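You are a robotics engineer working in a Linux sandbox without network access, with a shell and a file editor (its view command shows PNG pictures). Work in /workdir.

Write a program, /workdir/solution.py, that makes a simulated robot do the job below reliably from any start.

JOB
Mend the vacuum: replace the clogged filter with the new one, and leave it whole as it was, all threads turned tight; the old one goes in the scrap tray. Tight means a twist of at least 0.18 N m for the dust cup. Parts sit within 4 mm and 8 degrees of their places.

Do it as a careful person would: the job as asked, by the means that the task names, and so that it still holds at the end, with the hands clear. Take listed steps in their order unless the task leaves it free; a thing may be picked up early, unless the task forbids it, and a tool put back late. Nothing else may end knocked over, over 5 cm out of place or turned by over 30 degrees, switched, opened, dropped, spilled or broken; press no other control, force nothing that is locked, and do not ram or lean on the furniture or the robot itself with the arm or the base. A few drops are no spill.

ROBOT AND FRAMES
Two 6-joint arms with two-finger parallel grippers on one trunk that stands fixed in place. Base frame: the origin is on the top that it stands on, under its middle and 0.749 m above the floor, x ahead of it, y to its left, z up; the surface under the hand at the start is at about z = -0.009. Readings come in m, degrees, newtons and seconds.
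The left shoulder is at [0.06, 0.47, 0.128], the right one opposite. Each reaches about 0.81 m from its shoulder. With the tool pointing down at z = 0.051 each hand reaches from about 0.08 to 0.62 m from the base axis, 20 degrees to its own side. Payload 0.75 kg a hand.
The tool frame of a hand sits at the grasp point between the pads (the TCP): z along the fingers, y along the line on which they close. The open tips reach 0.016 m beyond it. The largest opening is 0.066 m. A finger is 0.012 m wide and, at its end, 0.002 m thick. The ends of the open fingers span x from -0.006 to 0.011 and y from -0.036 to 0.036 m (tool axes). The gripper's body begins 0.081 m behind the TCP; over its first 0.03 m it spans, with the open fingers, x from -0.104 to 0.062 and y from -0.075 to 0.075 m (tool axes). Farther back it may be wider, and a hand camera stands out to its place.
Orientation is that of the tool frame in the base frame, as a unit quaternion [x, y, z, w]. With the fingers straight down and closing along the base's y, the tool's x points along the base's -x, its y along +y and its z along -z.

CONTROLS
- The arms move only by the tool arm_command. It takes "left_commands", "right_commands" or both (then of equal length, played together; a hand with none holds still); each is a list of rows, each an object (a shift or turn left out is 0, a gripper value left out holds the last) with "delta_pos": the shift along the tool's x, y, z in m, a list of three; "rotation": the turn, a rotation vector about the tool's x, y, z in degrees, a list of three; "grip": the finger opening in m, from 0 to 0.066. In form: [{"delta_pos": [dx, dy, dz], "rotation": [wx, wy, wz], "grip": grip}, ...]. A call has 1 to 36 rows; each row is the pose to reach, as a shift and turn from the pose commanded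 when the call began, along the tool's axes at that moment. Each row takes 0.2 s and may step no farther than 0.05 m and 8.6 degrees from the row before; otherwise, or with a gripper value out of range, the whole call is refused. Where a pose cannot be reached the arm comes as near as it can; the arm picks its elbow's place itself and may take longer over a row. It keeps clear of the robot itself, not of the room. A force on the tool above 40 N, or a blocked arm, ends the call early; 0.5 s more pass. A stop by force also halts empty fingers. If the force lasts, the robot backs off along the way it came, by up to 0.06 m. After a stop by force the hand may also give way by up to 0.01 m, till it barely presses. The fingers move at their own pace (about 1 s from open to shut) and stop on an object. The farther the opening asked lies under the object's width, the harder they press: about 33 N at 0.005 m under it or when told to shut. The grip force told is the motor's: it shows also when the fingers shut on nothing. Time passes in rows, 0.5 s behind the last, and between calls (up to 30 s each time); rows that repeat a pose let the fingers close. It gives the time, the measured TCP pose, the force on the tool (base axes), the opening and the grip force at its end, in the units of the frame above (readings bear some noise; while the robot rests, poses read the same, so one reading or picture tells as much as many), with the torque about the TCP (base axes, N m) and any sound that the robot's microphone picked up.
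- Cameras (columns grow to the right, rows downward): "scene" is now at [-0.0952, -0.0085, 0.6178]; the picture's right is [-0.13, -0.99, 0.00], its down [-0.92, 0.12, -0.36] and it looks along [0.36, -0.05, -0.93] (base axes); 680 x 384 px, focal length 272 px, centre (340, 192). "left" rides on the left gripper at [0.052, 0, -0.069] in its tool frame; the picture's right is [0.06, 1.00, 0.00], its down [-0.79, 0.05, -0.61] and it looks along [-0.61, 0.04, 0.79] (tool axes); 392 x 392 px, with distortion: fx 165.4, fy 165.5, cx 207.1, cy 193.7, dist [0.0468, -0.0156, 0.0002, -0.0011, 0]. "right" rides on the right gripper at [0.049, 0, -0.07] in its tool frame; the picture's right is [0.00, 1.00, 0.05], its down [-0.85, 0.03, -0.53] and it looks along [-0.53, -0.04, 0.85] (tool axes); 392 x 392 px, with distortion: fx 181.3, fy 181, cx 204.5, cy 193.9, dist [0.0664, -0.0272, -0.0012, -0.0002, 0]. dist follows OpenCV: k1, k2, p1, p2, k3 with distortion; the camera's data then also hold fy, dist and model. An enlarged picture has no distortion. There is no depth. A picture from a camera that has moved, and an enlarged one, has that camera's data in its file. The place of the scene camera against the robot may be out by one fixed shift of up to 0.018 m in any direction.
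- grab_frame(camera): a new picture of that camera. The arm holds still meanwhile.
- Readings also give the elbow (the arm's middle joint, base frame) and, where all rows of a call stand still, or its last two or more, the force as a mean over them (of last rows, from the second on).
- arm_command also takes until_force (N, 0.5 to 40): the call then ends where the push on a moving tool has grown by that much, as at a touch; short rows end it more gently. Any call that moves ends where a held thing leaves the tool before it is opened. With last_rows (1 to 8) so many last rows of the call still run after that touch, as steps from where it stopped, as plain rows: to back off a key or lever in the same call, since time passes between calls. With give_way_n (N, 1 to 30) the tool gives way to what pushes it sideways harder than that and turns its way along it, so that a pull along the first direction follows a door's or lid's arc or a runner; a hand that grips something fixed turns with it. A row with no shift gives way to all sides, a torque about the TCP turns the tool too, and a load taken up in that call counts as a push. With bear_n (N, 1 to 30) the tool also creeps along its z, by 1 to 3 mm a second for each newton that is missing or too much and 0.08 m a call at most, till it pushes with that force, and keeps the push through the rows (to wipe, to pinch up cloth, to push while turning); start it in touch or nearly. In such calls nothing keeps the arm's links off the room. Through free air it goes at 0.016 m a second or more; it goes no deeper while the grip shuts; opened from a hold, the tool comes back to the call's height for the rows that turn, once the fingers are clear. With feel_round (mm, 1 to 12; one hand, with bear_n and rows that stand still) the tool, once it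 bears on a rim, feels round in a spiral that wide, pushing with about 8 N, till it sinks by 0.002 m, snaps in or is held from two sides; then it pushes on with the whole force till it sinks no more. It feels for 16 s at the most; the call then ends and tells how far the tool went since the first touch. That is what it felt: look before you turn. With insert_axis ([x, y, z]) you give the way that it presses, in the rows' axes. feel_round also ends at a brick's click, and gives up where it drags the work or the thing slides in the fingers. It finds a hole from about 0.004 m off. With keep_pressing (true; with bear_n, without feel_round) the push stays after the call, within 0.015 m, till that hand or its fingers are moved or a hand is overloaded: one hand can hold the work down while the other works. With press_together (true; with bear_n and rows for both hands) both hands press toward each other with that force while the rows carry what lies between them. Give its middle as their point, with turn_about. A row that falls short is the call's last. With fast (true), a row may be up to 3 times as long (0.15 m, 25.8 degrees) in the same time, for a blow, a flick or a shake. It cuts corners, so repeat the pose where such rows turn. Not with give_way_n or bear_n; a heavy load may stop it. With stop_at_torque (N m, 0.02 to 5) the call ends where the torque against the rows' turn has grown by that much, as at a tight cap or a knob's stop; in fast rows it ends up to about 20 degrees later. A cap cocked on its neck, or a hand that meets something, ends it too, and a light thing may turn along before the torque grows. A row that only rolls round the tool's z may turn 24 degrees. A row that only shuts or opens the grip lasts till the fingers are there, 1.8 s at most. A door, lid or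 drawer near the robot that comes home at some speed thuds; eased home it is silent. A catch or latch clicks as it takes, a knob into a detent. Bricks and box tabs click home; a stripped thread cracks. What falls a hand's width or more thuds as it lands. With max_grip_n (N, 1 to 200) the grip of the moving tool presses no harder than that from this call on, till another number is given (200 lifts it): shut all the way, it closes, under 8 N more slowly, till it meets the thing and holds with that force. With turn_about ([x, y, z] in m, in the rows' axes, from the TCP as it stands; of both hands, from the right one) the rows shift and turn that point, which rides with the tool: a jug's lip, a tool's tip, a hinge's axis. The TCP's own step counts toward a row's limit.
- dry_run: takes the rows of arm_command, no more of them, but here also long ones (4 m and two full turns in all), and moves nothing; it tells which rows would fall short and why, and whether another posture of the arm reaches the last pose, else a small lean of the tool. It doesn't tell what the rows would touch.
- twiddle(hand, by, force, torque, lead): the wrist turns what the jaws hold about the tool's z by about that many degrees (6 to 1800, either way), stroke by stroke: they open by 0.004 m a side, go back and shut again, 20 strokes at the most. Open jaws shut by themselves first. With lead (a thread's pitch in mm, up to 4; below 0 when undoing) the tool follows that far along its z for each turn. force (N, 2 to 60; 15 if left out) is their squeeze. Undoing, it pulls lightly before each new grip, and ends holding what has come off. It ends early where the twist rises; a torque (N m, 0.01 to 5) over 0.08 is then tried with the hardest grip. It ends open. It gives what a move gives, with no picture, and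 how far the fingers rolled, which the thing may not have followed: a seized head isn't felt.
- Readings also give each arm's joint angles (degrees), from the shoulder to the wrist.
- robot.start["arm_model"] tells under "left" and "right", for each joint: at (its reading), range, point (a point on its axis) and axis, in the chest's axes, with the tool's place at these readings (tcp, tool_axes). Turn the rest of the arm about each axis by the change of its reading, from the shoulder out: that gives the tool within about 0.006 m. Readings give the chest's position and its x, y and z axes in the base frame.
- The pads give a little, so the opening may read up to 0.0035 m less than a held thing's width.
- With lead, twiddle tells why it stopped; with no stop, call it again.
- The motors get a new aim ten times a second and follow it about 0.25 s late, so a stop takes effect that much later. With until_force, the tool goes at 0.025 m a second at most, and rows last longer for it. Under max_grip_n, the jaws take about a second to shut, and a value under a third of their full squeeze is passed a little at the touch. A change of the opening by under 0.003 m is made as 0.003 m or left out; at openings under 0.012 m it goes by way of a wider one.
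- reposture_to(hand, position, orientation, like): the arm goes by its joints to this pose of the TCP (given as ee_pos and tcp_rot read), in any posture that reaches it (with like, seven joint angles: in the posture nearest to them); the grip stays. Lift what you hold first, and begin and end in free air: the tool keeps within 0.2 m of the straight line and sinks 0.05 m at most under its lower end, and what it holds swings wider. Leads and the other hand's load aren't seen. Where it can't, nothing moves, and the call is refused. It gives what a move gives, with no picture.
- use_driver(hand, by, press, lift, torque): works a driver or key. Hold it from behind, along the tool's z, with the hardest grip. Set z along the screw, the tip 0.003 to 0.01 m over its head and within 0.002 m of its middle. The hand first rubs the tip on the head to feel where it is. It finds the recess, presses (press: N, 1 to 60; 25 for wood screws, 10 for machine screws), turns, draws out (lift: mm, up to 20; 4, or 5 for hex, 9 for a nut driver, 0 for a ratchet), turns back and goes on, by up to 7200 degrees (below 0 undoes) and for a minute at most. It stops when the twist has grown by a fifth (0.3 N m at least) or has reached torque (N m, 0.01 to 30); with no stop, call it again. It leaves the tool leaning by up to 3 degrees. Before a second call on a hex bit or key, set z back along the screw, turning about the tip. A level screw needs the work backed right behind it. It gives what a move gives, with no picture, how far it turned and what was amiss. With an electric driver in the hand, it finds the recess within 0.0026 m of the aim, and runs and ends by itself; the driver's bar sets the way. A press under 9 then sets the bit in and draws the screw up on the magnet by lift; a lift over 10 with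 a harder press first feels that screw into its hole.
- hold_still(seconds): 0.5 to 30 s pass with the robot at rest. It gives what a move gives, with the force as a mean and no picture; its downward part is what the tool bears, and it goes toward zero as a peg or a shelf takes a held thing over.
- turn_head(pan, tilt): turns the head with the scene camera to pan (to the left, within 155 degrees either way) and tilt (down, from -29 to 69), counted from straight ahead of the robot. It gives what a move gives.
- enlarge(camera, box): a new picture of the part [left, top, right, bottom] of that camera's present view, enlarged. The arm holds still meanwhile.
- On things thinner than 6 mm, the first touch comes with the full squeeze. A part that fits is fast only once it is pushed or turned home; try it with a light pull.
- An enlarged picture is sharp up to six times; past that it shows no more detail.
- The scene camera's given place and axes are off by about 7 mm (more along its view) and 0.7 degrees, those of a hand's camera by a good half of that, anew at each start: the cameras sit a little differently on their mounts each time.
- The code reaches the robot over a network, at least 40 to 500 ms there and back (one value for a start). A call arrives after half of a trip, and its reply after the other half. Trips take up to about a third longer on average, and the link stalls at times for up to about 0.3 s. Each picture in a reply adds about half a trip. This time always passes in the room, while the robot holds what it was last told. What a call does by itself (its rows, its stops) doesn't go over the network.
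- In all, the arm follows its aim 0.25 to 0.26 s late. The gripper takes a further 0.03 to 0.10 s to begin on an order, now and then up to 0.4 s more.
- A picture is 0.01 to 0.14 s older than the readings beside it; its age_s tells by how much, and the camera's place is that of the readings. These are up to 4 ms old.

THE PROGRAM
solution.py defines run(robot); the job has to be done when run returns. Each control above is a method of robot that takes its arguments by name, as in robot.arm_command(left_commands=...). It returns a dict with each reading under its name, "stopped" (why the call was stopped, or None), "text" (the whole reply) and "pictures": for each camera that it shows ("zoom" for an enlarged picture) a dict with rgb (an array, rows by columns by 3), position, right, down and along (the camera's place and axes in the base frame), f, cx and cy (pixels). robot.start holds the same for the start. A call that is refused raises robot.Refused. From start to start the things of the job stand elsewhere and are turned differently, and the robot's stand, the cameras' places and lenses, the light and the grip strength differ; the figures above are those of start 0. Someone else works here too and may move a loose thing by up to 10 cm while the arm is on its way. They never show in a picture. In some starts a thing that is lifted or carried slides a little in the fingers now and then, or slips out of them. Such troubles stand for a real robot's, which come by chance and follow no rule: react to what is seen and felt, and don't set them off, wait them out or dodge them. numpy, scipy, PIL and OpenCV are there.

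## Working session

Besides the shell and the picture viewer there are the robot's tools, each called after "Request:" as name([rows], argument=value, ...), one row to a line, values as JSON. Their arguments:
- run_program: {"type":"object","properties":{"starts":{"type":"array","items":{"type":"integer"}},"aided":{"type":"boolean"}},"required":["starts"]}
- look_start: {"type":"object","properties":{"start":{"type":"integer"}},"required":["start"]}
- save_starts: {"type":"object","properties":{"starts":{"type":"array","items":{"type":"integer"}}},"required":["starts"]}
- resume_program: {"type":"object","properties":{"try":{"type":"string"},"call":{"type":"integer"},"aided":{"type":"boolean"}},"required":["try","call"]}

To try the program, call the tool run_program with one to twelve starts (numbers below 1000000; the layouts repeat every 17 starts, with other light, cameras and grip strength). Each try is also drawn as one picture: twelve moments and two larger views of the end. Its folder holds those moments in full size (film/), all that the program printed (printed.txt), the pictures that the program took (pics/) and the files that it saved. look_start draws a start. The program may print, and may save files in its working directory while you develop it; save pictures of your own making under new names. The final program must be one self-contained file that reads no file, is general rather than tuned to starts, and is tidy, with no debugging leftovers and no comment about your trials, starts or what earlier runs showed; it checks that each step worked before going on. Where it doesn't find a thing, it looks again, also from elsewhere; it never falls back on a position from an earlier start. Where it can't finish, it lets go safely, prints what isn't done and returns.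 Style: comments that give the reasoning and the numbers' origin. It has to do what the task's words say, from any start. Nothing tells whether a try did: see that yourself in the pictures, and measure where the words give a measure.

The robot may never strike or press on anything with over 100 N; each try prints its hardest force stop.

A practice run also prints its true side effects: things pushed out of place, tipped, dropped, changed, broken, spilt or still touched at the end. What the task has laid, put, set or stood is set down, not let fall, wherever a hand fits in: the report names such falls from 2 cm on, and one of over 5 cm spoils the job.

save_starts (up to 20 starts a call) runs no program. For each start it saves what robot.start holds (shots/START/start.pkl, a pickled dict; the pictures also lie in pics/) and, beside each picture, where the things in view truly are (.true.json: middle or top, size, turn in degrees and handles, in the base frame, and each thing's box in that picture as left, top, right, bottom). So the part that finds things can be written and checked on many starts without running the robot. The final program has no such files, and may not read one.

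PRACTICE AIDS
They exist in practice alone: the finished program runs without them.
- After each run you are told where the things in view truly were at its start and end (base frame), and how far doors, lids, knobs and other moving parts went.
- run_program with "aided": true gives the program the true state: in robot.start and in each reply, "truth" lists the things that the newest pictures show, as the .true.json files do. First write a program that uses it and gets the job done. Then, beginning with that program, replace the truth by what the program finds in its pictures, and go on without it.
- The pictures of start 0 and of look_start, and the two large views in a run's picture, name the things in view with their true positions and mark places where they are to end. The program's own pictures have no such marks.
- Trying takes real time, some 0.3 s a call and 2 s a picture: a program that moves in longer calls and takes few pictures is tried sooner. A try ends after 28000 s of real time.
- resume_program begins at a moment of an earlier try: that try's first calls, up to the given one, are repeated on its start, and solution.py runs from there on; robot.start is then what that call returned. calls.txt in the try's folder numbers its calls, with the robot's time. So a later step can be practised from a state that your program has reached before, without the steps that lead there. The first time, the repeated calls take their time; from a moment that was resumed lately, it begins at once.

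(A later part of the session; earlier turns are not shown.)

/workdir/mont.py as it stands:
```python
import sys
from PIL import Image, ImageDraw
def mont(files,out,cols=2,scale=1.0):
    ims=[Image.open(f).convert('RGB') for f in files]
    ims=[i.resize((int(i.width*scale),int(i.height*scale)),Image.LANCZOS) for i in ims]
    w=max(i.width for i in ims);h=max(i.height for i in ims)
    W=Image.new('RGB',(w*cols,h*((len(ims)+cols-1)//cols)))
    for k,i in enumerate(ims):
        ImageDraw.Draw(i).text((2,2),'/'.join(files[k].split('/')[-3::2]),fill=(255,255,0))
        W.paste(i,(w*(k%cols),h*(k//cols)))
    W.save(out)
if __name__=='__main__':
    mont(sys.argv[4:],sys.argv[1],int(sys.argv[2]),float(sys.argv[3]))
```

```bash
cd /workdir && cat src/d_bench.py src/e_plan.py
```

```text
# ---------------------------------------------------------------- the bench

# The robot's own feet, measured in scene pictures: the outline of the left arm's
# base plate, and the top of the camera mast, which leans back from the origin.
PLATE_CORNERS = np.array([(0.17, 0.578, 0), (0.17, 0.359, 0), (-0.155, 0.359, 0), (-0.155, 0.578, 0), (-0.05, 0.578, 0)])
MAST_TOP = np.array([-0.16, 0, 0.6])
MAST_BALLS = np.array([(*t * MAST_TOP, 0.025) for t in np.linspace(0, 1, 21)])
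TRAY_RIM, TRAY_FLOOR = 0.027, 0.004

# An upright block: its middle, its turn, half its size, a margin rounded onto that, and its top.
Block = namedtuple("Block", "middle yaw half margin top")
ROBOT_BLOCKS = [Block(np.zeros(3), 0, (0, 0), 0.055, 0.025)] + [
    Block(np.array([x, y, 0]), 0, half, margin, top) for y in (-0.47, 0.47) for x, half, margin, top in (
        (0.008, (0.163, 0.11), 0, 0.002), (0.06, (0, 0), 0.1, 0.012), (-0.04, (0.1, 0.06), 0, 0.075),
        (0.06, (0, 0), 0.075, 0.085), (0.06, (0, 0), 0.06, 0.165))]


def distance_to_block(points, block):
    outside = np.maximum(abs(((points - block.middle) @ about(UP, block.yaw))[..., :2]) - block.half, 0)
    beside, above = length(outside) - block.margin, points[..., 2] - block.top
    return np.hypot(np.maximum(beside, 0), np.maximum(above, 0)) + np.minimum(np.maximum(beside, above), 0)


def balls_of(part, pose):
    """Balls (x, y, z, radius) that roughly cover a part."""
    radii, heights = np.transpose(part.shape.profile)
    z = np.linspace(8, part.shape.height - 8, int(part.shape.height / 14))
    return np.c_[pose.foot + part.mm * z[:, None] * pose.axis, part.mm * np.interp(z, heights, radii)]


def tray_in(view, allowed):
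    """The scrap tray as a block: a red patch of its size (about 0.125 by 0.095 m), or None."""
    red = cv2.morphologyEx(view.coloured("red").astype(np.uint8), cv2.MORPH_OPEN, np.ones((3, 3)))
    for patch in blobs(red, 100)[:5]:
        rim = view.on_level(patch, TABLE + TRAY_RIM)
        (x, y), size, yaw = cv2.minAreaRect(rim[:, :2].astype(np.float32) * 1000)
        middle = np.array([x / 1000, y / 1000, TABLE])
        if 80 < min(size) < 135 and 110 < max(size) < 165 and allowed(middle):
            return Block(middle, yaw, np.array(size) / 2000, 0, TABLE + TRAY_RIM)
    return None


class Bench:
    """What the head camera shows of the table, and what the arms have to keep clear of."""

    def __init__(self, link):
        self.link = link
        self.view = None
        self.outline = None  # corners of the table top
        self.fixtures = []  # the leaflet and the wall
        self.tray = None
        self.parts = []  # those with a pose stand or lie on the table

    def overview(self):
        picture = self.link.call("grab_frame", camera="scene")["pictures"]["scene"]
        self.view = View(picture, *((self.view.eye, self.view.axes) if self.view else camera_of(picture)))
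        return self.view

    def enlarged(self, box):
        picture = self.link.call("enlarge", camera="scene", box=box)["pictures"]["zoom"]
        return View(picture, self.view.eye, self.view.axes)

    def look(self, points, radius):
        return self.enlarged(self.view.box(np.array(points), radius))

    def tiles(self):
        """The overview enlarged twice, in four parts that cover the table."""
        return [self.enlarged([left, top, left + 340, top + 192]) for left in (50, 290) for top in (0, 150)]

    def survey(self):
        """Calibrate the head camera by the base plates, then map the table and what is fixed on it."""
        self.view = None
        view = self.overview()
        edges = np.stack([PLATE_CORNERS[:-1], PLATE_CORNERS[1:]], 1)
        eye, axes, support = true_camera([(view, *straight_edges(np.vstack([edges, edges * [1, -1, 1]]), 0.008))],
                                         reach=0.035, skew=0.7)
        if support > 0.5:
            view.eye, view.axes = eye, axes
        bare = self.table_mask()
        pieces = [piece for piece in blobs(bare, 500) if length(view.on_level(piece, TABLE)).min() < 0.6]
        if not pieces:
            raise Trouble("the table top cannot be made out")
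        self.outline = cv2.convexHull(view.on_level(np.vstack(pieces), TABLE)[:, :2].astype(np.float32))[:, 0]
        self.fixtures = self.leaflet_and_wall(bare) or self.fixtures

    def table_mask(self):
        """Pixels with the tint of the top that the mast stands on; the grey base plates give the white balance."""
        view = self.view
        logs = np.log(cv2.GaussianBlur(view.rgb, (0, 0), 1.0) + 4)
        tint = (logs[..., 0] - logs[..., 1]) + 1j * (logs[..., 2] - logs[..., 1])

        def typical(points):
            tints = view.pick(tint, points)
            return np.median(tints.real) + 1j * np.median(tints.imag)

        grey = typical(lattice(spread(0.13, 0.01), (-0.42, -0.38, 0.38, 0.42), [0]))
        table = typical(lattice(spread(0.1, 0.01) + 0.03, spread(0.22, 0.01), [TABLE]))
        likeness = (tint - grey) / (table - grey)
        mask = (likeness.real > 0.55) & (abs(likeness.imag) < 0.45 * likeness.real)
        return cv2.morphologyEx(mask.astype(np.uint8), cv2.MORPH_OPEN, np.ones((5, 5)))

    def leaflet_and_wall(self, bare):
        """Blocks for the leaflet and for the wall that it stands in front of.

        The leaflet is a white board 0.4 m wide that rises 0.26 m at about 63 degrees,
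        on a stand 0.19 m deep. It is where such a board would look white, with table round it.
        """
        view = self.view
        tone = view.rgb.min(2)
        white = np.where(bare, -1, tone > 1.1 * np.median(tone[bare > 0])).astype(np.float32)
        for centre in np.linspace(0, 0.7, 60)[:, None] * MAST_TOP:
            size = 0.04 * view.focal / ((centre - view.eye) @ view.axes[2])
            cv2.circle(white, view.pixel(centre).astype(int).tolist(), int(size), 0, -1)
        board = np.vstack([lattice([0.008, 0.03, 0.12], np.linspace(-0.185, 0.185, 10)),
                           lattice([0.015, 0.045, 0.06, 0.08], [-0.19, 0.19])])
        board = np.c_[0.51 * board[:, 0], board[:, ::-1]]
        around = np.vstack([lattice([-0.01], np.linspace(-0.2, 0.2, 12), [0]), board[-8:] * [1, 1.16, 1]])
        places = lattice(np.arange(-0.4, 0.8, 0.008), spread(0.8, 0.008), [TABLE])
        border = cv2.dilate(1 - bare, np.ones((5, 5)))
        places = places[(self.inside(places) > 0.03) & (view.pick(border, places) > 0)]
        best, yaw, middle = 0.7, None, None
        for turn in range(0, 360, 3):
            # The table ends at the wall, about 0.25 m behind the board's lower edge.
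            back = about(UP, turn)[:, 0]
            tried = places[(self.outline @ back[:2]).max() - places @ back < 0.4][:, None]
            scores = (view.pick(white, tried + board @ about(UP, -turn)).mean(1)
                      - view.pick(white, tried + around @ about(UP, -turn)).mean(1))
            if scores.max(initial=0) > best:
                best, yaw, middle = scores.max(), turn, tried[scores.argmax(), 0]
        if yaw is None:
            return []
        back = about(UP, yaw)[:, 0]
        steps = [Block(middle + back * (0.1 + 0.48 * (top - 0.03)), yaw, (0.1, 0.215), 0, TABLE + top)
                 for top in np.arange(0.03, 0.28, 0.03)]
        return steps + [Block(middle + back * 1.2, yaw, (0.5, 2), 0.5, 2)]

    def inside(self, points):
        """How far points lie inside the table's edge."""
        inward = unit(np.roll(self.outline, -1, 0) - self.outline)[:, ::-1] * [-1, 1]
        return (points[..., :2] @ inward.T - (self.outline * inward).sum(1)).min(-1)

    def distance(self, points, skip=(), balls=()):
        """From points to the nearest obstacle, leaving out the things in skip and adding balls."""
        blocks = ROBOT_BLOCKS + self.fixtures + ([self.tray] if self.tray and "tray" not in skip else [])
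        balls = np.vstack([MAST_BALLS, *balls, *(balls_of(p, p.pose) for p in self.parts if p.pose and p not in skip)])
        squares = (points ** 2).sum(-1)[..., None] - 2 * points @ balls[:, :3].T + (balls[:, :3] ** 2).sum(1)
        to_balls = (np.sqrt(abs(squares)) - balls[:, 3]).min(-1)
        return np.min([to_balls] + [distance_to_block(points, block) for block in blocks], 0)

    def places(self, step, margin):
        """A grid of places on the table, at least margin from its edge and from what is fixed."""
        grid = lattice(np.arange(-0.3, 0.8, step), spread(0.8, step), [TABLE])
        grid = grid[self.inside(grid) > margin]
        return grid[self.distance(grid, skip=self.parts) > margin]

    def find(self, part, views, look):
        """Pick hints of a standing part from views by its colours, and check each in a close look.

        Gives that close view and the pose, or None.
        """
        feet = self.places(0.003, 0.006)
        hints = np.max([part.colour_match(view, feet, UP) for view in views], 0)
        feet, hints = feet[hints > 0.3], hints[hints > 0.3]
        # The tray and the leaflet have such colours too, so hints behind them come last.
        painted = feet + UP * part.shape.paint[0][2] * part.mm
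        sight = painted[:, None] + unit(views[0].eye - painted)[:, None] * np.arange(0, 0.3, 0.01)[:, None]
        hints[self.distance(sight, skip=[part]).min(1, initial=1) < 0.01] *= 0.3
        for _ in range(4):
            if not hints.any():
                break
            foot = feet[hints.argmax()]
            hints[length(feet - foot) < 0.03] = 0
            close = look([foot, foot + UP * part.height], part.radius + 0.025)
            fit = part.locate(close, Pose(foot, UP), reach=0.025, tilt=1, depth=0.08 * length(foot - close.eye))
            if fit:
                return close, fit.pose
        return None


# ---------------------------------------------------------------- planning

# Joint ranges that keep clear of the stops, of a stretched elbow (which shakes)
# and of a straight wrist (where the forearm would spin).
JOINTS_FROM_ABOVE = np.array([[-165, -98, 48, -80, 12, -165], [165, 66, 166, 80, 122, 165]])
JOINTS_FROM_THE_SIDE = np.array([[-165, -98, 48, -80, -98, -165], [165, 66, 166, 80, -12, 165]])

# Ways to take a standing part: (turn from the arm's own bearing, lean).
UPRIGHT_GRASPS = np.array([(turn, 0) for turn in range(-150, 151, 30)])
ALL_GRASPS = np.vstack([UPRIGHT_GRASPS, lattice([0, -30, 30, -155, 155], [15, 30, 45])])

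ROOMY = 0.035  # more clearance than this is worth nothing more
HOPELESS = -1.0

# The holder points 15 degrees below level. Flatter, its camera would meet the table;
# steeper, the bracket on its back would meet the worker's fingers.
HOLDER_LEAN = 75
HOLDER_STANDOFF = 0.09
# The worker can roll this far to each side before its camera nears that bracket.
HALF_STROKE = 55


class Planner:
    """Chooses places, grasps and ways that both arms can reach with room to spare."""

    def __init__(self, bench, arms):
        self.bench, self.arms = bench, arms
        self.reserved = []  # balls that mark where the holder is going to be

    def other(self, arm):
        return self.arms[arm is self.arms[0]]

    def other_balls(self, arm):
        other = self.other(arm)
        centres, radii = other.balls(other.joints()[None], other.reading("width"))
        return [np.c_[centres[0], radii]]

    def room(self, arm, q, skip, balls, opening=WIDE_OPEN):
        """The least clearance of the arm for each row of joint angles."""
        centres, radii = arm.balls(q, opening)
        upper_arm = unit(linkage(arm.side, q)[3] - SHOULDER[arm.side])[:, None]
        offsets = centres[:, :-7] - SHOULDER[arm.side]
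        along = np.clip((offsets * upper_arm).sum(2, keepdims=True), 0, UPPER_ARM)
        to_itself = length(offsets - along * upper_arm) - radii[:-7] - 0.025
        return np.minimum((self.bench.distance(centres, skip, balls) - radii).min(1), to_itself.min(1))

    def merit(self, arm, tcps, frames, skip, balls, limits=JOINTS_FROM_ABOVE):
        """Clearance up to ROOMY, less a toll for a stretched elbow; HOPELESS out of reach."""
        q = joint_angles(arm.side, tcps, frames)
        reached = ((q > limits[0]) & (q < limits[1])).all(-1)
        merit = np.full(reached.shape, HOPELESS)
        if reached.any():
            q = q[reached]
            room = np.hstack([self.room(arm, rows, skip, balls) for rows in np.array_split(q, 1 + len(q) // 500)])
            merit[reached] = np.minimum(room, ROOMY) - 0.0005 * np.maximum(73 - q[:, 2], 0)
        return merit

    def grasps(self, arm, part, feet, grasps, balls=None, skip=()):
        """Merit and tool frame of each grasp (columns) for the part standing at each of the feet (rows)."""
        balls = self.other_balls(arm) if balls is None else balls
        turn, lean = grasps.T
        frames = tool_frame(arm.bearing(feet)[:, None] + turn, lean)
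        merits = [self.merit(arm, feet[:, None] + UP * z, frames, [part, *skip], balls)
                  for z in (part.grasp_mm * part.mm, part.hover)]
        return np.min(merits, 0) - 0.0003 * lean - 0.00004 * abs(turn), frames

    def grasp(self, arm, part, foot, grasps=ALL_GRASPS, balls=None, skip=()):
        """The best grasp at one place: its merit and its tool frame."""
        merits, frames = self.grasps(arm, part, foot[None], grasps, balls, skip)
        return merits.max(), frames[0, merits.argmax()]

    def releases(self, arm):
        """The grasps that stand the arm's load upright."""
        lean = np.degrees(np.arctan2(-arm.hold.axis[0], -arm.hold.axis[2]))
        return UPRIGHT_GRASPS + [0, lean]

    def spot(self, arm, near, taker=None, taker_grasps=UPRIGHT_GRASPS, taker_balls=()):
        """A free place for the arm's load near a point, if possible where another hand can take it."""
        part = arm.load
        feet = self.bench.places(0.02, 0.04)
        feet = feet[self.bench.inside(feet) > 0.06]
        merits, frames = self.grasps(arm, part, feet, self.releases(arm), self.other_balls(arm) + self.reserved)
        # Fingers and camera need about 0.09 m round each of the other parts when they come for those.
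        apart = np.min([length((feet - p.pose.foot)[:, :2]) - p.radius for p in self.bench.parts if p.pose], 0)
        score = merits.max(1) + 0.5 * np.minimum(apart - part.radius - 0.07, 0) - 0.02 * length(feet - near)
        if taker:
            score += 0.5 * np.maximum(self.grasps(taker, part, feet, taker_grasps, taker_balls)[0].max(1), 0)
        best = score.argmax()
        if merits[best].max() < 0:
            raise Trouble(f"there is no free place for the {part.name}")
        return feet[best], frames[best, merits[best].argmax()]

    def rest(self, arm, bearing):
        """The hand high up and drawn in, where it hides least of the table from the head camera."""
        return SHOULDER[arm.side] + about(UP, bearing) @ [0.24, 0, 0.2], tool_frame(bearing)

    def resting_pose(self, arm):
        inward = np.arange(0, 111, 10) * -np.sign(SHOULDER[arm.side][1])
        merits = self.merit(arm, *self.rest(arm, inward), (), ())
        return self.rest(arm, inward[np.argmax(merits - 0.0001 * abs(inward))])

    def holder_poses(self, holder, feet, height):
        """The holder's frame and its TCP when holding, standing off, and standing off high."""
        frame = tool_frame(holder.bearing(feet), HOLDER_LEAN)
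        hold = feet + UP * height
        off = hold - HOLDER_STANDOFF * about(UP, holder.bearing(feet))[..., 0]
        return frame, (hold, off, off + UP * 0.1)

    def worker_frame(self, holder, feet, roll=0):
        """Fingers down, with the camera on the side away from the holder."""
        return tool_frame(holder.bearing(feet) + 180 + roll)

    def work_place(self, vacuum, height):
        """Who works, who holds, where the vacuum is to stand, and the tool frame for moving it there.

        It stays where it is (no frame) if both hands have room there.
        """
        home, skip, plans = vacuum.pose.foot, [vacuum], []
        for worker in self.arms:
            holder = self.other(worker)
            feet = self.bench.places(0.015, 0.05)
            feet = np.vstack([home, feet[self.bench.inside(feet) > 0.1]])
            reach = length((feet - SHOULDER[worker.side])[:, :2])
            feet, reach = (values[(reach > 0.26) & (reach < 0.47)] for values in (feet, reach))
            frame, stations = self.holder_poses(holder, feet, height)
            merits = [self.merit(holder, tcp, frame, skip, (), JOINTS_FROM_THE_SIDE)
                      for tcp in (*stations, (stations[0] + stations[1]) / 2)]
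            ends = (joint_angles(holder.side, stations[2], frame),
                    joint_angles(holder.side, *self.rest(holder, holder.bearing(feet))))
            merits += [self.room(holder, q, skip, ()) for q in np.linspace(*ends, 5)]
            merits += [self.merit(worker, feet + UP * z, self.worker_frame(holder, feet, roll), skip, ())
                       for roll in np.linspace(-HALF_STROKE, HALF_STROKE, 5) for z in (0.11, vacuum.hover)]
            merits.append(self.bench.distance(feet + UP * 0.02, skip) - vacuum.radius)
            # Moving costs as much as 12 mm of clearance. The worker is steadiest at a reach of 0.38 m.
            way = length(feet - home)
            scores = np.min(merits, 0) - 0.012 * (way > 0) - 0.015 * way - 0.03 * abs(reach - 0.38)
            for best in np.argsort(-scores)[:12]:
                merit, carry = (ROOMY, None)
                if way[best] > 0:
                    merit, carry = self.carrying_frame(worker, vacuum, home, feet[best])
                plans.append((scores[best] + min(merit - 0.01, 0), worker, holder, feet[best], carry))
        score, *plan = max(plans, key=lambda plan: plan[0], default=[HOPELESS])
        if score < -0.025:
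            raise Trouble("there is no place where both hands reach the vacuum")
        return plan

    def carrying_frame(self, arm, part, start, end):
        """The best tool frame that serves at both ends of a move, so that the part is not turned."""
        feet = np.linspace(start, end, 3)
        turn, lean = lattice(np.arange(-165, 166, 15), [0, 15, 30]).T
        frames = tool_frame(arm.bearing(feet[1]) + turn, lean)
        merits = np.min([self.merit(arm, feet[:, None] + UP * z, frames, [part], ())
                         for z in (part.grasp_mm * part.mm, part.hover)], (0, 1)) - 0.0005 * lean - 0.00004 * abs(turn)
        return merits.max(), frames[merits.argmax()]

    def way(self, arm, goal, skip=()):
        """Joint angles for going up, round the shoulder and down to a pose, as low as is clear."""
        start, balls = arm.pose(), self.other_balls(arm)
        ends = np.array([arm.joints(), arm.joints_for(*goal)])
        low = np.minimum(JOINTS_FROM_ABOVE[0] - [0, 0, 15, 0, 0, 0], ends.min(0)) - 3
        high = np.maximum(JOINTS_FROM_ABOVE[1], ends.max(0)) + 3

        def room(q):
            clear = self.room(arm, q, skip, balls, arm.reading("width"))
            if arm.load:
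                # The load may slide down in the fingers on the way.
                load, (tcp, frame) = balls_of(arm.load, arm.hold), linkage(arm.side, q)[:2]
                centres = tcp[:, None] + load[:, :3] @ np.swapaxes(frame, 1, 2) - UP * 0.005
                clear = np.minimum(clear, (self.bench.distance(centres, skip, balls) - load[:, 3]).min(1))
            return clear

        def arc(a, b, inward):
            qa, qb = arm.joints_for(*a), arm.joints_for(*b)
            polar = [[length((p - SHOULDER[arm.side])[:2]), arm.bearing(p), p[2] - SHOULDER[arm.side][2]]
                     for p in (a[0], b[0])]

            def at(t):
                reach, bearing, rise = (polar[0] + t[:, None] * np.subtract(*polar[::-1])).T
                offsets = np.c_[reach - inward * np.sin(np.pi * t), 0 * t, rise]
                return (SHOULDER[arm.side] + (about(UP, bearing) @ offsets[..., None])[..., 0],
                        about(UP, bearing) @ arm.tilt @ about(UP, -bearing)
                        @ linkage(arm.side, qa + t[:, None] * (qb - qa))[1])

            tcps, frames = at(np.linspace(0, 1, 21))
            turns = length(rotation_vector(np.swapaxes(frames[:-1], 1, 2) @ frames[1:]))
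            return arm.joints_for(*at(eased(20 * max(length(np.diff(tcps, axis=0)).max() / 0.03, turns.max() / 7.5))))

        # Near its ends a way need not be roomier than they are.
        at_start, at_goal = room(ends) - 0.003
        ways = []
        for level, inward in lattice(np.arange(0, 0.35, 0.02), [0, 0.07, 0.14]):
            over = [(np.r_[tcp[:2], max(tcp[2], level)], frame) for tcp, frame in (start, goal)]
            path = np.vstack([arm.line(start, over[0])] * int(level > start[0][2]) + [arc(*over, inward)]
                             + [arm.line(over[1], goal)] * int(level > goal[0][2]))
            if ((path > low) & (path < high)).all():
                tcps = linkage(arm.side, path)[0]
                needed = np.minimum(0.025, np.minimum(at_start + 0.15 * length(tcps - start[0]),
                                                      at_goal + 0.15 * length(tcps - goal[0])))
                lack = max((needed - room(path)).max(), 0)
                ways.append((lack + 0.005 * length(np.diff(tcps, axis=0)).sum(), lack, path))
        _, lack, path = min(ways, key=lambda way: way[0], default=(0, 1, None))
        if lack > 0.025:
            raise Trouble(f"the {arm.side} arm has no clear way")
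        return path
```

```bash
cd /workdir && cat dev/tools.py && cat dev/t5.py
```

```text
import glob,pickle,json,time
exec(''.join(open(f).read() for f in sorted(glob.glob('/workdir/src/*.py'))))
np.set_printoptions(precision=4,suppress=True,linewidth=200,legacy='1.25')
def canvas(v,z=1):
    return cv2.resize((255*(v.rgb/255.)**0.7).astype(np.uint8),None,fx=z,fy=z,interpolation=cv2.INTER_CUBIC)
def dots(im,v,P,z=1,col=(0,255,0)):
    for p in (v.pixel(P)+.5)*z-.5:
        if abs(p).max()<5000: cv2.circle(im,(int(round(p[0])),int(round(p[1]))),0 if z<1.5 else 1,col,-1)
def draw(v,items,z=1,text=''):
    im=canvas(v,z)
    for (part,pose,scr),col in zip(items,((0,255,0),(255,0,0),(255,255,0),(255,0,255))*9):
        m=part.outline(v,pose,scr)
        if len(m): dots(im,v,part.curve(pose,v.eye,m)[0],z,col)
    for i,t in enumerate(text.split('\n')): cv2.putText(im,t,(3,14+15*i),0,.45,(255,255,0))
    return im
def sheet(ims,cols,path='/tmp/a.png'):
    H=max(i.shape[0] for i in ims); W=max(i.shape[1] for i in ims)
    ims=[np.pad(i,((0,H-i.shape[0]),(0,W-i.shape[1]),(0,0))) for i in ims]; ims+=[ims[0]*0]*(-len(ims)%cols)
    cv2.imwrite(path,np.vstack([np.hstack(ims[i:i+cols]) for i in range(0,len(ims),cols)])[...,::-1])
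def layout(s): return {t['name']:t for f in glob.glob('/workdir/shots/%d/pics/*.true.json'%(s%17)) for t in json.load(open(f))['things']}
def true_scale(T): return (T['vacuum body']['size'][2]+T['dust cup']['size'][2]+T['steel filter cage']['size'][2])/.2371
exec(open('dev/tools.py').read())
import sys
class FL:
    def __init__(s,p): s.p=p
    def call(s,c,**k): return dict(pictures=dict(scene=s.p))
class RB: pass
PP={s:pickle.load(open('shots/%d/start.pkl'%s,'rb'))['pictures']['scene'] for s in (4,11,13,14,16)}
PP.update({int(d[-2:])%17:[e for e in pickle.load(open(d+'/log.pkl','rb')) if e['tag']=='full'][0]['pic'] for d in glob.glob('runs/012_*')})
for n in sorted(PP):
    rb=RB(); rb.start=pickle.load(open('shots/%d/start.pkl'%n,'rb')); link=Link(rb); arms=[Arm(link,s) for s in SHOULDER]
    t=time.time(); B=Bench(FL(PP[n])); B.survey(); B.tray=tray_in(B.view,lambda p:B.inside(p)>0); T=layout(n); k=true_scale(T); P=Planner(B,arms); out=[]
    for a in arms:
        g=P.resting_pose(a); w=P.way(a,g); link.poses[a.side]=g; out.append(round(a.bearing(g[0])))
    V,F,C,G,O=Part('v',VACUUM,k,128),Part('f',FILTER,k,31),Part('c',CUP,k,48),Part('g',CAGE,k,28),Part('o',FILTER,k,31); B.parts=[V,F,C,G,O]
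    for p,nm in((V,'vacuum body'),(F,'new filter')): p.pose=Pose(np.r_[T[nm]['centre'][:2] if nm in T else (.407,-.326),TABLE],UP)
    W,H,foot,carry=P.work_place(V,.06); r=lambda a,p:round(length((p-SHOULDER[a.side])[:2]),2)
    out+=[W.side[0],foot[:2],r(W,foot),r(H,foot),'move %.2f'%length(foot-V.pose.foot),carry is not None and (round(angle_between(carry[:,2],-UP)),round(P.carrying_frame(W,V,V.pose.foot,foot)[0],3))]; V.pose=Pose(foot,UP)
    out+=['filter']+[(round(m,3),round(angle_between(f[:,2],-UP))) for m,f in (P.grasp(a,F,F.pose.foot) for a in (W,H))]
    fr,st=P.holder_poses(H,foot,.06); link.poses[H.side]=(st[0],fr); out.append(round(P.grasp(W,F,F.pose.foot,UPRIGHT_GRASPS)[0],3))
    for p in (C,G,O):
        W.load=p; W.hold=Pose(UP*.03,-UP); s,f=P.spot(W,foot,*([H,ALL_GRASPS] if p is O else [])); out+=[s[:2].round(2),round(P.grasp(W,p,s,UPRIGHT_GRASPS)[0],3)]; p.pose=Pose(s,UP)
    print(n,*out,round(P.grasp(H,O,s,balls=())[0],3),'%.0fs'%(time.time()-t))
```

View /workdir/start0/pics/000_scene.png

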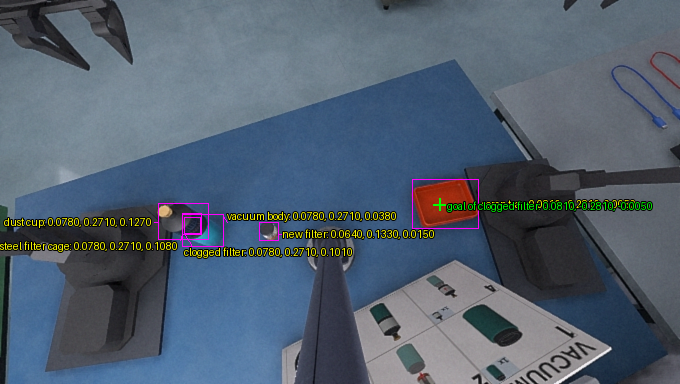

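```bash
cd /workdir && ls runs runs/009_start4 runs/009_start4/pics | head -80; cat dev/arm.py; cat dev/e4.py dev/e5.py dev/e6.py dev/e7.py dev/e8.py
```

```text
runs:
002_start0
003_start10
004_start16
005_start4
006_start4
007_start4
008_start4
009_start4
010_start4
011_start4
012_start17
012_start18
012_start19
012_start20
012_start22
012_start23
012_start24
012_start25
012_start26
012_start27
012_start29
012_start32

runs/009_start4:
calls.txt
film
film.png
log.pkl
pics
printed.txt
solution.py

runs/009_start4/pics:
071_scene.json
071_scene.png
075_zoom.json
075_zoom.png
084_zoom.json
084_zoom.png
085_zoom.json
085_zoom.png
095_zoom.json
095_zoom.png
104_zoom.json
104_zoom.png
105_zoom.json
105_zoom.png
115_zoom.json
115_zoom.png
123_zoom.json
123_zoom.png
124_zoom.json
124_zoom.png
125_zoom.json
125_zoom.png
class Arm:
    def __init__(s,b,h):
        s.b=b; s.h=h; s.lead=np.array([[-.17,-2.0,-.75,-.22,-.52,-.15],[.17,-.05,.1,.22,.1,.15]]); s.qc=ik(h,*b.cmd[h])
    def pose(s): return s.b.pose(s.h)
    def q(s): return ik(s.h,*s.pose())
    def jump(s,p,R):
        qc=ik(s.h,np.array(p,float),R)+s.lead.mean(0); r=repost(s.b,s.h,*fk(s.h,qc)); s.qc=qc; return r
    def sync(s): return s.jump(*s.pose())
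    def send(s,qs,grip=None,**kw):
        for i in range(0,len(qs),36):
            c,Rc=fk(s.h,s.qc); rows=[]
            for q in qs[i:i+36]:
                p,R=fk(s.h,q); rows.append(dict(delta_pos=(Rc.T@(p-c)).tolist(),rotation=lg(Rc.T@R).tolist()))
            if grip is not None: rows[0]['grip']=grip
            r=s.b.note(s.b.r.arm_command(**{s.h+'_commands':rows},**kw)); s.qc=q; s.b.cmd[s.h]=(p,R)
            if r['stopped'] or 'out of reach' in r['text']:
                s.show('STOP'); s.qc=s.q()+s.lead.mean(0); s.b.cmd[s.h]=fk(s.h,s.qc); break
        return r
    def go(s,p=None,R=None,step=0.02,astep=6,hold=0,**kw):
        p0,R0=s.pose(); p=p0 if p is None else np.array(p,float); R=R0 if R is None else R; s.goal=(p,R)
        w=lg(R0.T@R); n=max(2,int(np.ceil(max(np.linalg.norm(p-p0)/step,np.linalg.norm(w)/astep))))
        ts=np.r_[np.arange(1,n)/n,1-.35/n,1-.1/n,1]; q=s.q(); e=s.qc-q; qs=[]
        for t in ts:
            qn=ik(s.h,p0+t*(p-p0),R0@rv(w*t)); d=qn-q; q=qn
            e=e+(np.where(d>0,s.lead[1],s.lead[0])-e)*np.minimum(abs(d)/0.04,1); qs.append(q+e)
        return s.send(qs+qs[-1:]*hold,**kw)
    def show(s,tag=''):
        p,R=s.pose(); c,Rc=getattr(s,'goal',(p,R)); L=s.b.last; h=s.h
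        print(tag,L['clock'],h[0],np.round(p*1000,1),'e',np.round((p-c)*1000,1),np.round(lg(R@Rc.T),1),'lead',np.round(s.qc-s.q(),2),'F',L[h+'_wrist_force'],'T',L[h+'_torque'],'w',L[h+'_width'],L[h+'_gripper_force'],*[l for l in s.b.extra(L) if 'joints allow' not in l])
    def look(s,p,half,tag=''):
        P=s.b.r.start['pictures'][s.h]; S=s.b.r.start; R0=Rot.from_quat(S[s.h+'_tcp_rot']).as_matrix(); a,R=s.pose()
        w=R0@R.T@(np.array(p)-a)+S[s.h+'_ee_pos']; v=View(P); u=v.px(w); k=min(195,v.f*half/((w-v.C)@v.M[2])); u=np.clip(u,k,391-k)
        return View(s.b.pic(s.h,[u[0]-k,u[1]-k,u[0]+k,u[1]+k],tag))
def scale(b):
    T=b.truth; return (T['vacuum body']['size'][2]+T['dust cup']['size'][2]+T['steel filter cage']['size'][2])/.2371
def align(a): 
    return Rot.align_vectors([a],[Z])[0].as_matrix()
def st(b,*names):
    print('      ',' | '.join('%s %s y%d t%s'%(n.split()[-1],np.round(np.array(b.truth[n]['centre'])*1000).astype(int),b.truth[n]['yaw'],b.truth[n]['tilt']) for n in names or ('vacuum body','dust cup')))
def align(a): 
    return Rot.align_vectors([a],[Z])[0].as_matrix()
def st(b,*names):
    print('      ',' | '.join('%s %s y%d t%s'%(n.split()[-1],np.round(np.array(b.truth[n]['centre'])*1000).astype(int),b.truth[n]['yaw'],b.truth[n]['tilt']) for n in names or ('vacuum body','dust cup')))
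def main(b):
    V=np.array(b.truth['vacuum body']['centre']); V[2]=b.truth['vacuum body']['foot_top_z'][0]; k=scale(b)
    H=Arm(b,'left'); yl=bearing('left',V); Rl=side(yl,15); pl=V+Z*.058; u=rv([0,0,yl])[:,0]
    H.jump(pl-.1*u+Z*.07,Rl); H.go(pl-.07*u+Z*.01,Rl); H.show()
    v=H.look(V+Z*.065,.09,'side'); f=side_fit(v,V,k); print(f['o']-V,np.degrees(f['a']),f['q']); cv2.imwrite('side.png',draw(v,[f])[...,::-1])
    assert f['q']>.5
    pl=f['o']+f['a']*.058; Rl=align(f['a'])@side(bearing('left',pl),15)
    H.go(pl-.045*u,Rl); H.show(); H.look(V+Z*.065,.09,'side2')
    H.go(pl-.003*u,Rl,step=.01); H.show(); H.look(V+Z*.065,.09,'side3'); st(b)
    b.grip('left',0); H.show(); st(b); H.look(V+Z*.09,.09,'held'); st(b)
    W=Arm(b,'right'); y=bearing('right',V); p=V+Z*(.182*k+.035)
    W.jump(p+Z*.03,down(y)); fs=[]
    for a in (90,-90):
        W.go(p,down(y+a)); fs.append(top_fit(W.look(V+Z*.13,.065,'top'),k))
    o=np.mean([f['o'] for f in fs],0); a=unit(np.mean([f['a'] for f in fs],0)); print(o-V,np.degrees(a))
    A=align(a); y=yl+180; pg=o+a*(.144*k-.012)
    W.go(o+a*(.182*k+.01),A@down(y-50)); W.go(pg,A@down(y-50),step=.01); W.show(); W.look(pg,.06,'pre'); b.zoom(V+Z*.12,.13); st(b)
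    b.grip('right',0); W.show(); W.look(pg,.06,'cup'); st(b)
    for i in range(1,11):
        W.go(pg+a*.003*i/36,A@down(y-50+i*10)); W.show(); st(b)
    H.look(V+Z*.09,.09); b.zoom(V+Z*.12,.13); st(b)
def main(b):
    k=scale(b); W=Arm(b,'right'); H=Arm(b,'left'); W.sync()
    p,R=W.pose(); R0=R@Rz(100); V=np.array([.23,-.11,-.001])
    for s in range(6):
        b.grip('right',.064); W.go(p,R0,astep=8); b.grip('right',0)
        for j in (1,2):
            W.go(p+Z*.002*j,R0@Rz(-50*j),astep=8); L=b.last; print(s,W.pose()[0][2],L['right_torque'],end=''); st(b)
        if b.truth['dust cup']['centre'][2]-b.truth['vacuum body']['centre'][2]>.0853*k+(.003*k*(176+100*(s+1))/360)+.0015: break
    W.go(p+Z*.02,R,step=.005); W.show(); st(b)
    b.pic('left',[100,130,300,330]); b.pic('right',[100,50,300,250])
    W.go(p+Z*.075,R,step=.01); W.show(); st(b); b.pic('left',[80,130,320,370]); b.pic('right',[100,50,300,250]); b.zoom(V+Z*.11,.07)
def main(b):
    k=1.04; W=Arm(b,'right'); H=Arm(b,'left'); W.sync(); b.pic('scene')
    p,R=W.pose(); V=np.array([.229,-.111,-.001]); A=align(unit([-.015,.005,1])); R=A@down(75)
    def c(n): return np.array(b.truth[n]['centre'])
    def put(n,xy,z=-.001):
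        p=W.pose()[0]; W.go([*xy,p[2]],R); b.pic('right',[100,50,300,250],'held '+n)
        h=b.truth[n]['foot_top_z'][0]-z; W.go([*xy,p[2]-h+.012],R); st(b,n); W.show()
        W.go([*xy,p[2]-h-.006],R,step=.004); W.show(); st(b,n); b.grip('right',.066); W.go([*xy,.2],R); st(b,n)
    W.go(p+Z*.02,R); put('dust cup',[.33,-.27])
    for n,z,xy in (('steel filter cage',.12,[.33,-.17]),('clogged filter',.115,[.2,-.23])):
        W.go(V+Z*.2,R); W.go(V+Z*.17,R); b.pic('right',[120,50,280,210],'over '+n); b.pic('left',[100,170,300,370],'over '+n)
        W.go(V+Z*z*k,R,step=.01); b.grip('right',0); W.show(); st(b,n,'vacuum body')
        for d in (.005,.012,.025,.06):
            W.go(V+Z*(z*k+d),R,step=.005); W.show(); st(b,n,'vacuum body')
        put(n,xy)
    W.go(V+Z*.2,R); W.go(V+Z*.14,R); b.pic('right',[120,50,280,210],'over socket'); b.pic('left',[100,170,300,370],'over socket'); b.zoom(V+Z*.1,.05)
def main(b):
    k=1.04; W=Arm(b,'right'); H=Arm(b,'left'); W.sync(); b.pic('scene'); b.pic('right')
    p,R=W.pose(); V=np.array([.2285,-.111,-.001]); A=align(unit([-.015,.005,1])); R=A@down(75)
    def c(n): return np.array(b.truth[n]['centre'])
    for n,z,seat,offs in (('clogged filter',.031,.084,(.004,.002,0)),('steel filter cage',.028,.092,(.005,.003,0)),('dust cup',.045,.084,(.004,.002,0))):
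        P=c(n); P[2]=V[2]; W.go(V+Z*.2,R); W.go(P+Z*.2,R); W.go(P+Z*z*k,R); b.grip('right',0); W.go(P+Z*.21,R); W.go(V+Z*.21,R)
        up={'c':.013,'s':.045,'d':.06}[n[0]]; G=V+Z*(z+seat)*k
        W.go(G+Z*up,R); b.pic('right',[110,50,290,230],'align '+n); b.pic('left',[100,170,300,370],'align '+n); b.zoom(V+Z*.12,.05)
        G[:2]=(W.pose()[0]-c(n)+c('vacuum body'))[:2]
        for d in offs:
            W.go(G+[d,0,up],R); print(n,d,(W.pose()[0]-G)[:2]); W.go(G+[d,0,-.004],R,step=.005); W.show(); st(b,n,'vacuum body')
            if d: W.go(G+[d,0,up],R)
        if n[0]!='d': b.grip('right',.066); st(b,n,'vacuum body')
    b.pic('left',[100,130,300,330]); b.pic('right',[110,50,290,230])
def main(b):
    k=1.04; W=Arm(b,'right'); H=Arm(b,'left'); W.sync(); b.pic('left')
    p,R=W.pose(); A=align(unit([-.015,.005,1]))
    def roll(a,n,dz=0,**kw):
        c,Rc=fk('right',W.qc); return W.send([ik('right',c-Z*dz*(i+1)/n,Rc@Rz(a*(i+1)/n)) for i in range(n)],**kw)
    def sh(t): print(t,'q6 %.1f z %.1f Tz %.2f Fz %.1f HT %.2f'%(W.q()[5],W.pose()[0][2]*1000,b.last['right_torque'][2],b.last['right_wrist_force'][2],b.last['left_torque'][2]),*[l for l in b.extra(b.last) if 'joints allow' not in l],end=''); st(b)
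    for s in range(7):
        b.grip('right',.064); W.go(p,A@down(155),astep=8); b.grip('right',0); W.go(p-Z*.001,A@down(155))
        r=roll(100,14,.001,stop_at_torque=.15); sh(s)
        if r['stopped']: print(r['stopped']); break
    b.pic('left',[100,130,300,330])
    for i in range(22):
        roll(3,2); sh(i)
```

```bash
cd /workdir && ls runs/010_start4/pics/*.png && python3 mont.py /tmp/a.png 4 0.8 runs/009_start4/pics/{085,095,104,105,115,123,124,125}_zoom.png $(ls runs/010_start4/pics/*zoom.png | head -8)
```

```text
runs/010_start4/pics/125_scene.png
runs/010_start4/pics/126_right.png
runs/010_start4/pics/135_zoom.png
runs/010_start4/pics/136_zoom.png
runs/010_start4/pics/137_zoom.png
runs/010_start4/pics/157_zoom.png
runs/010_start4/pics/158_zoom.png
runs/010_start4/pics/159_zoom.png
runs/010_start4/pics/179_zoom.png
runs/010_start4/pics/180_zoom.png
runs/010_start4/pics/181_zoom.png
runs/010_start4/pics/191_zoom.png
runs/010_start4/pics/192_zoom.png
```

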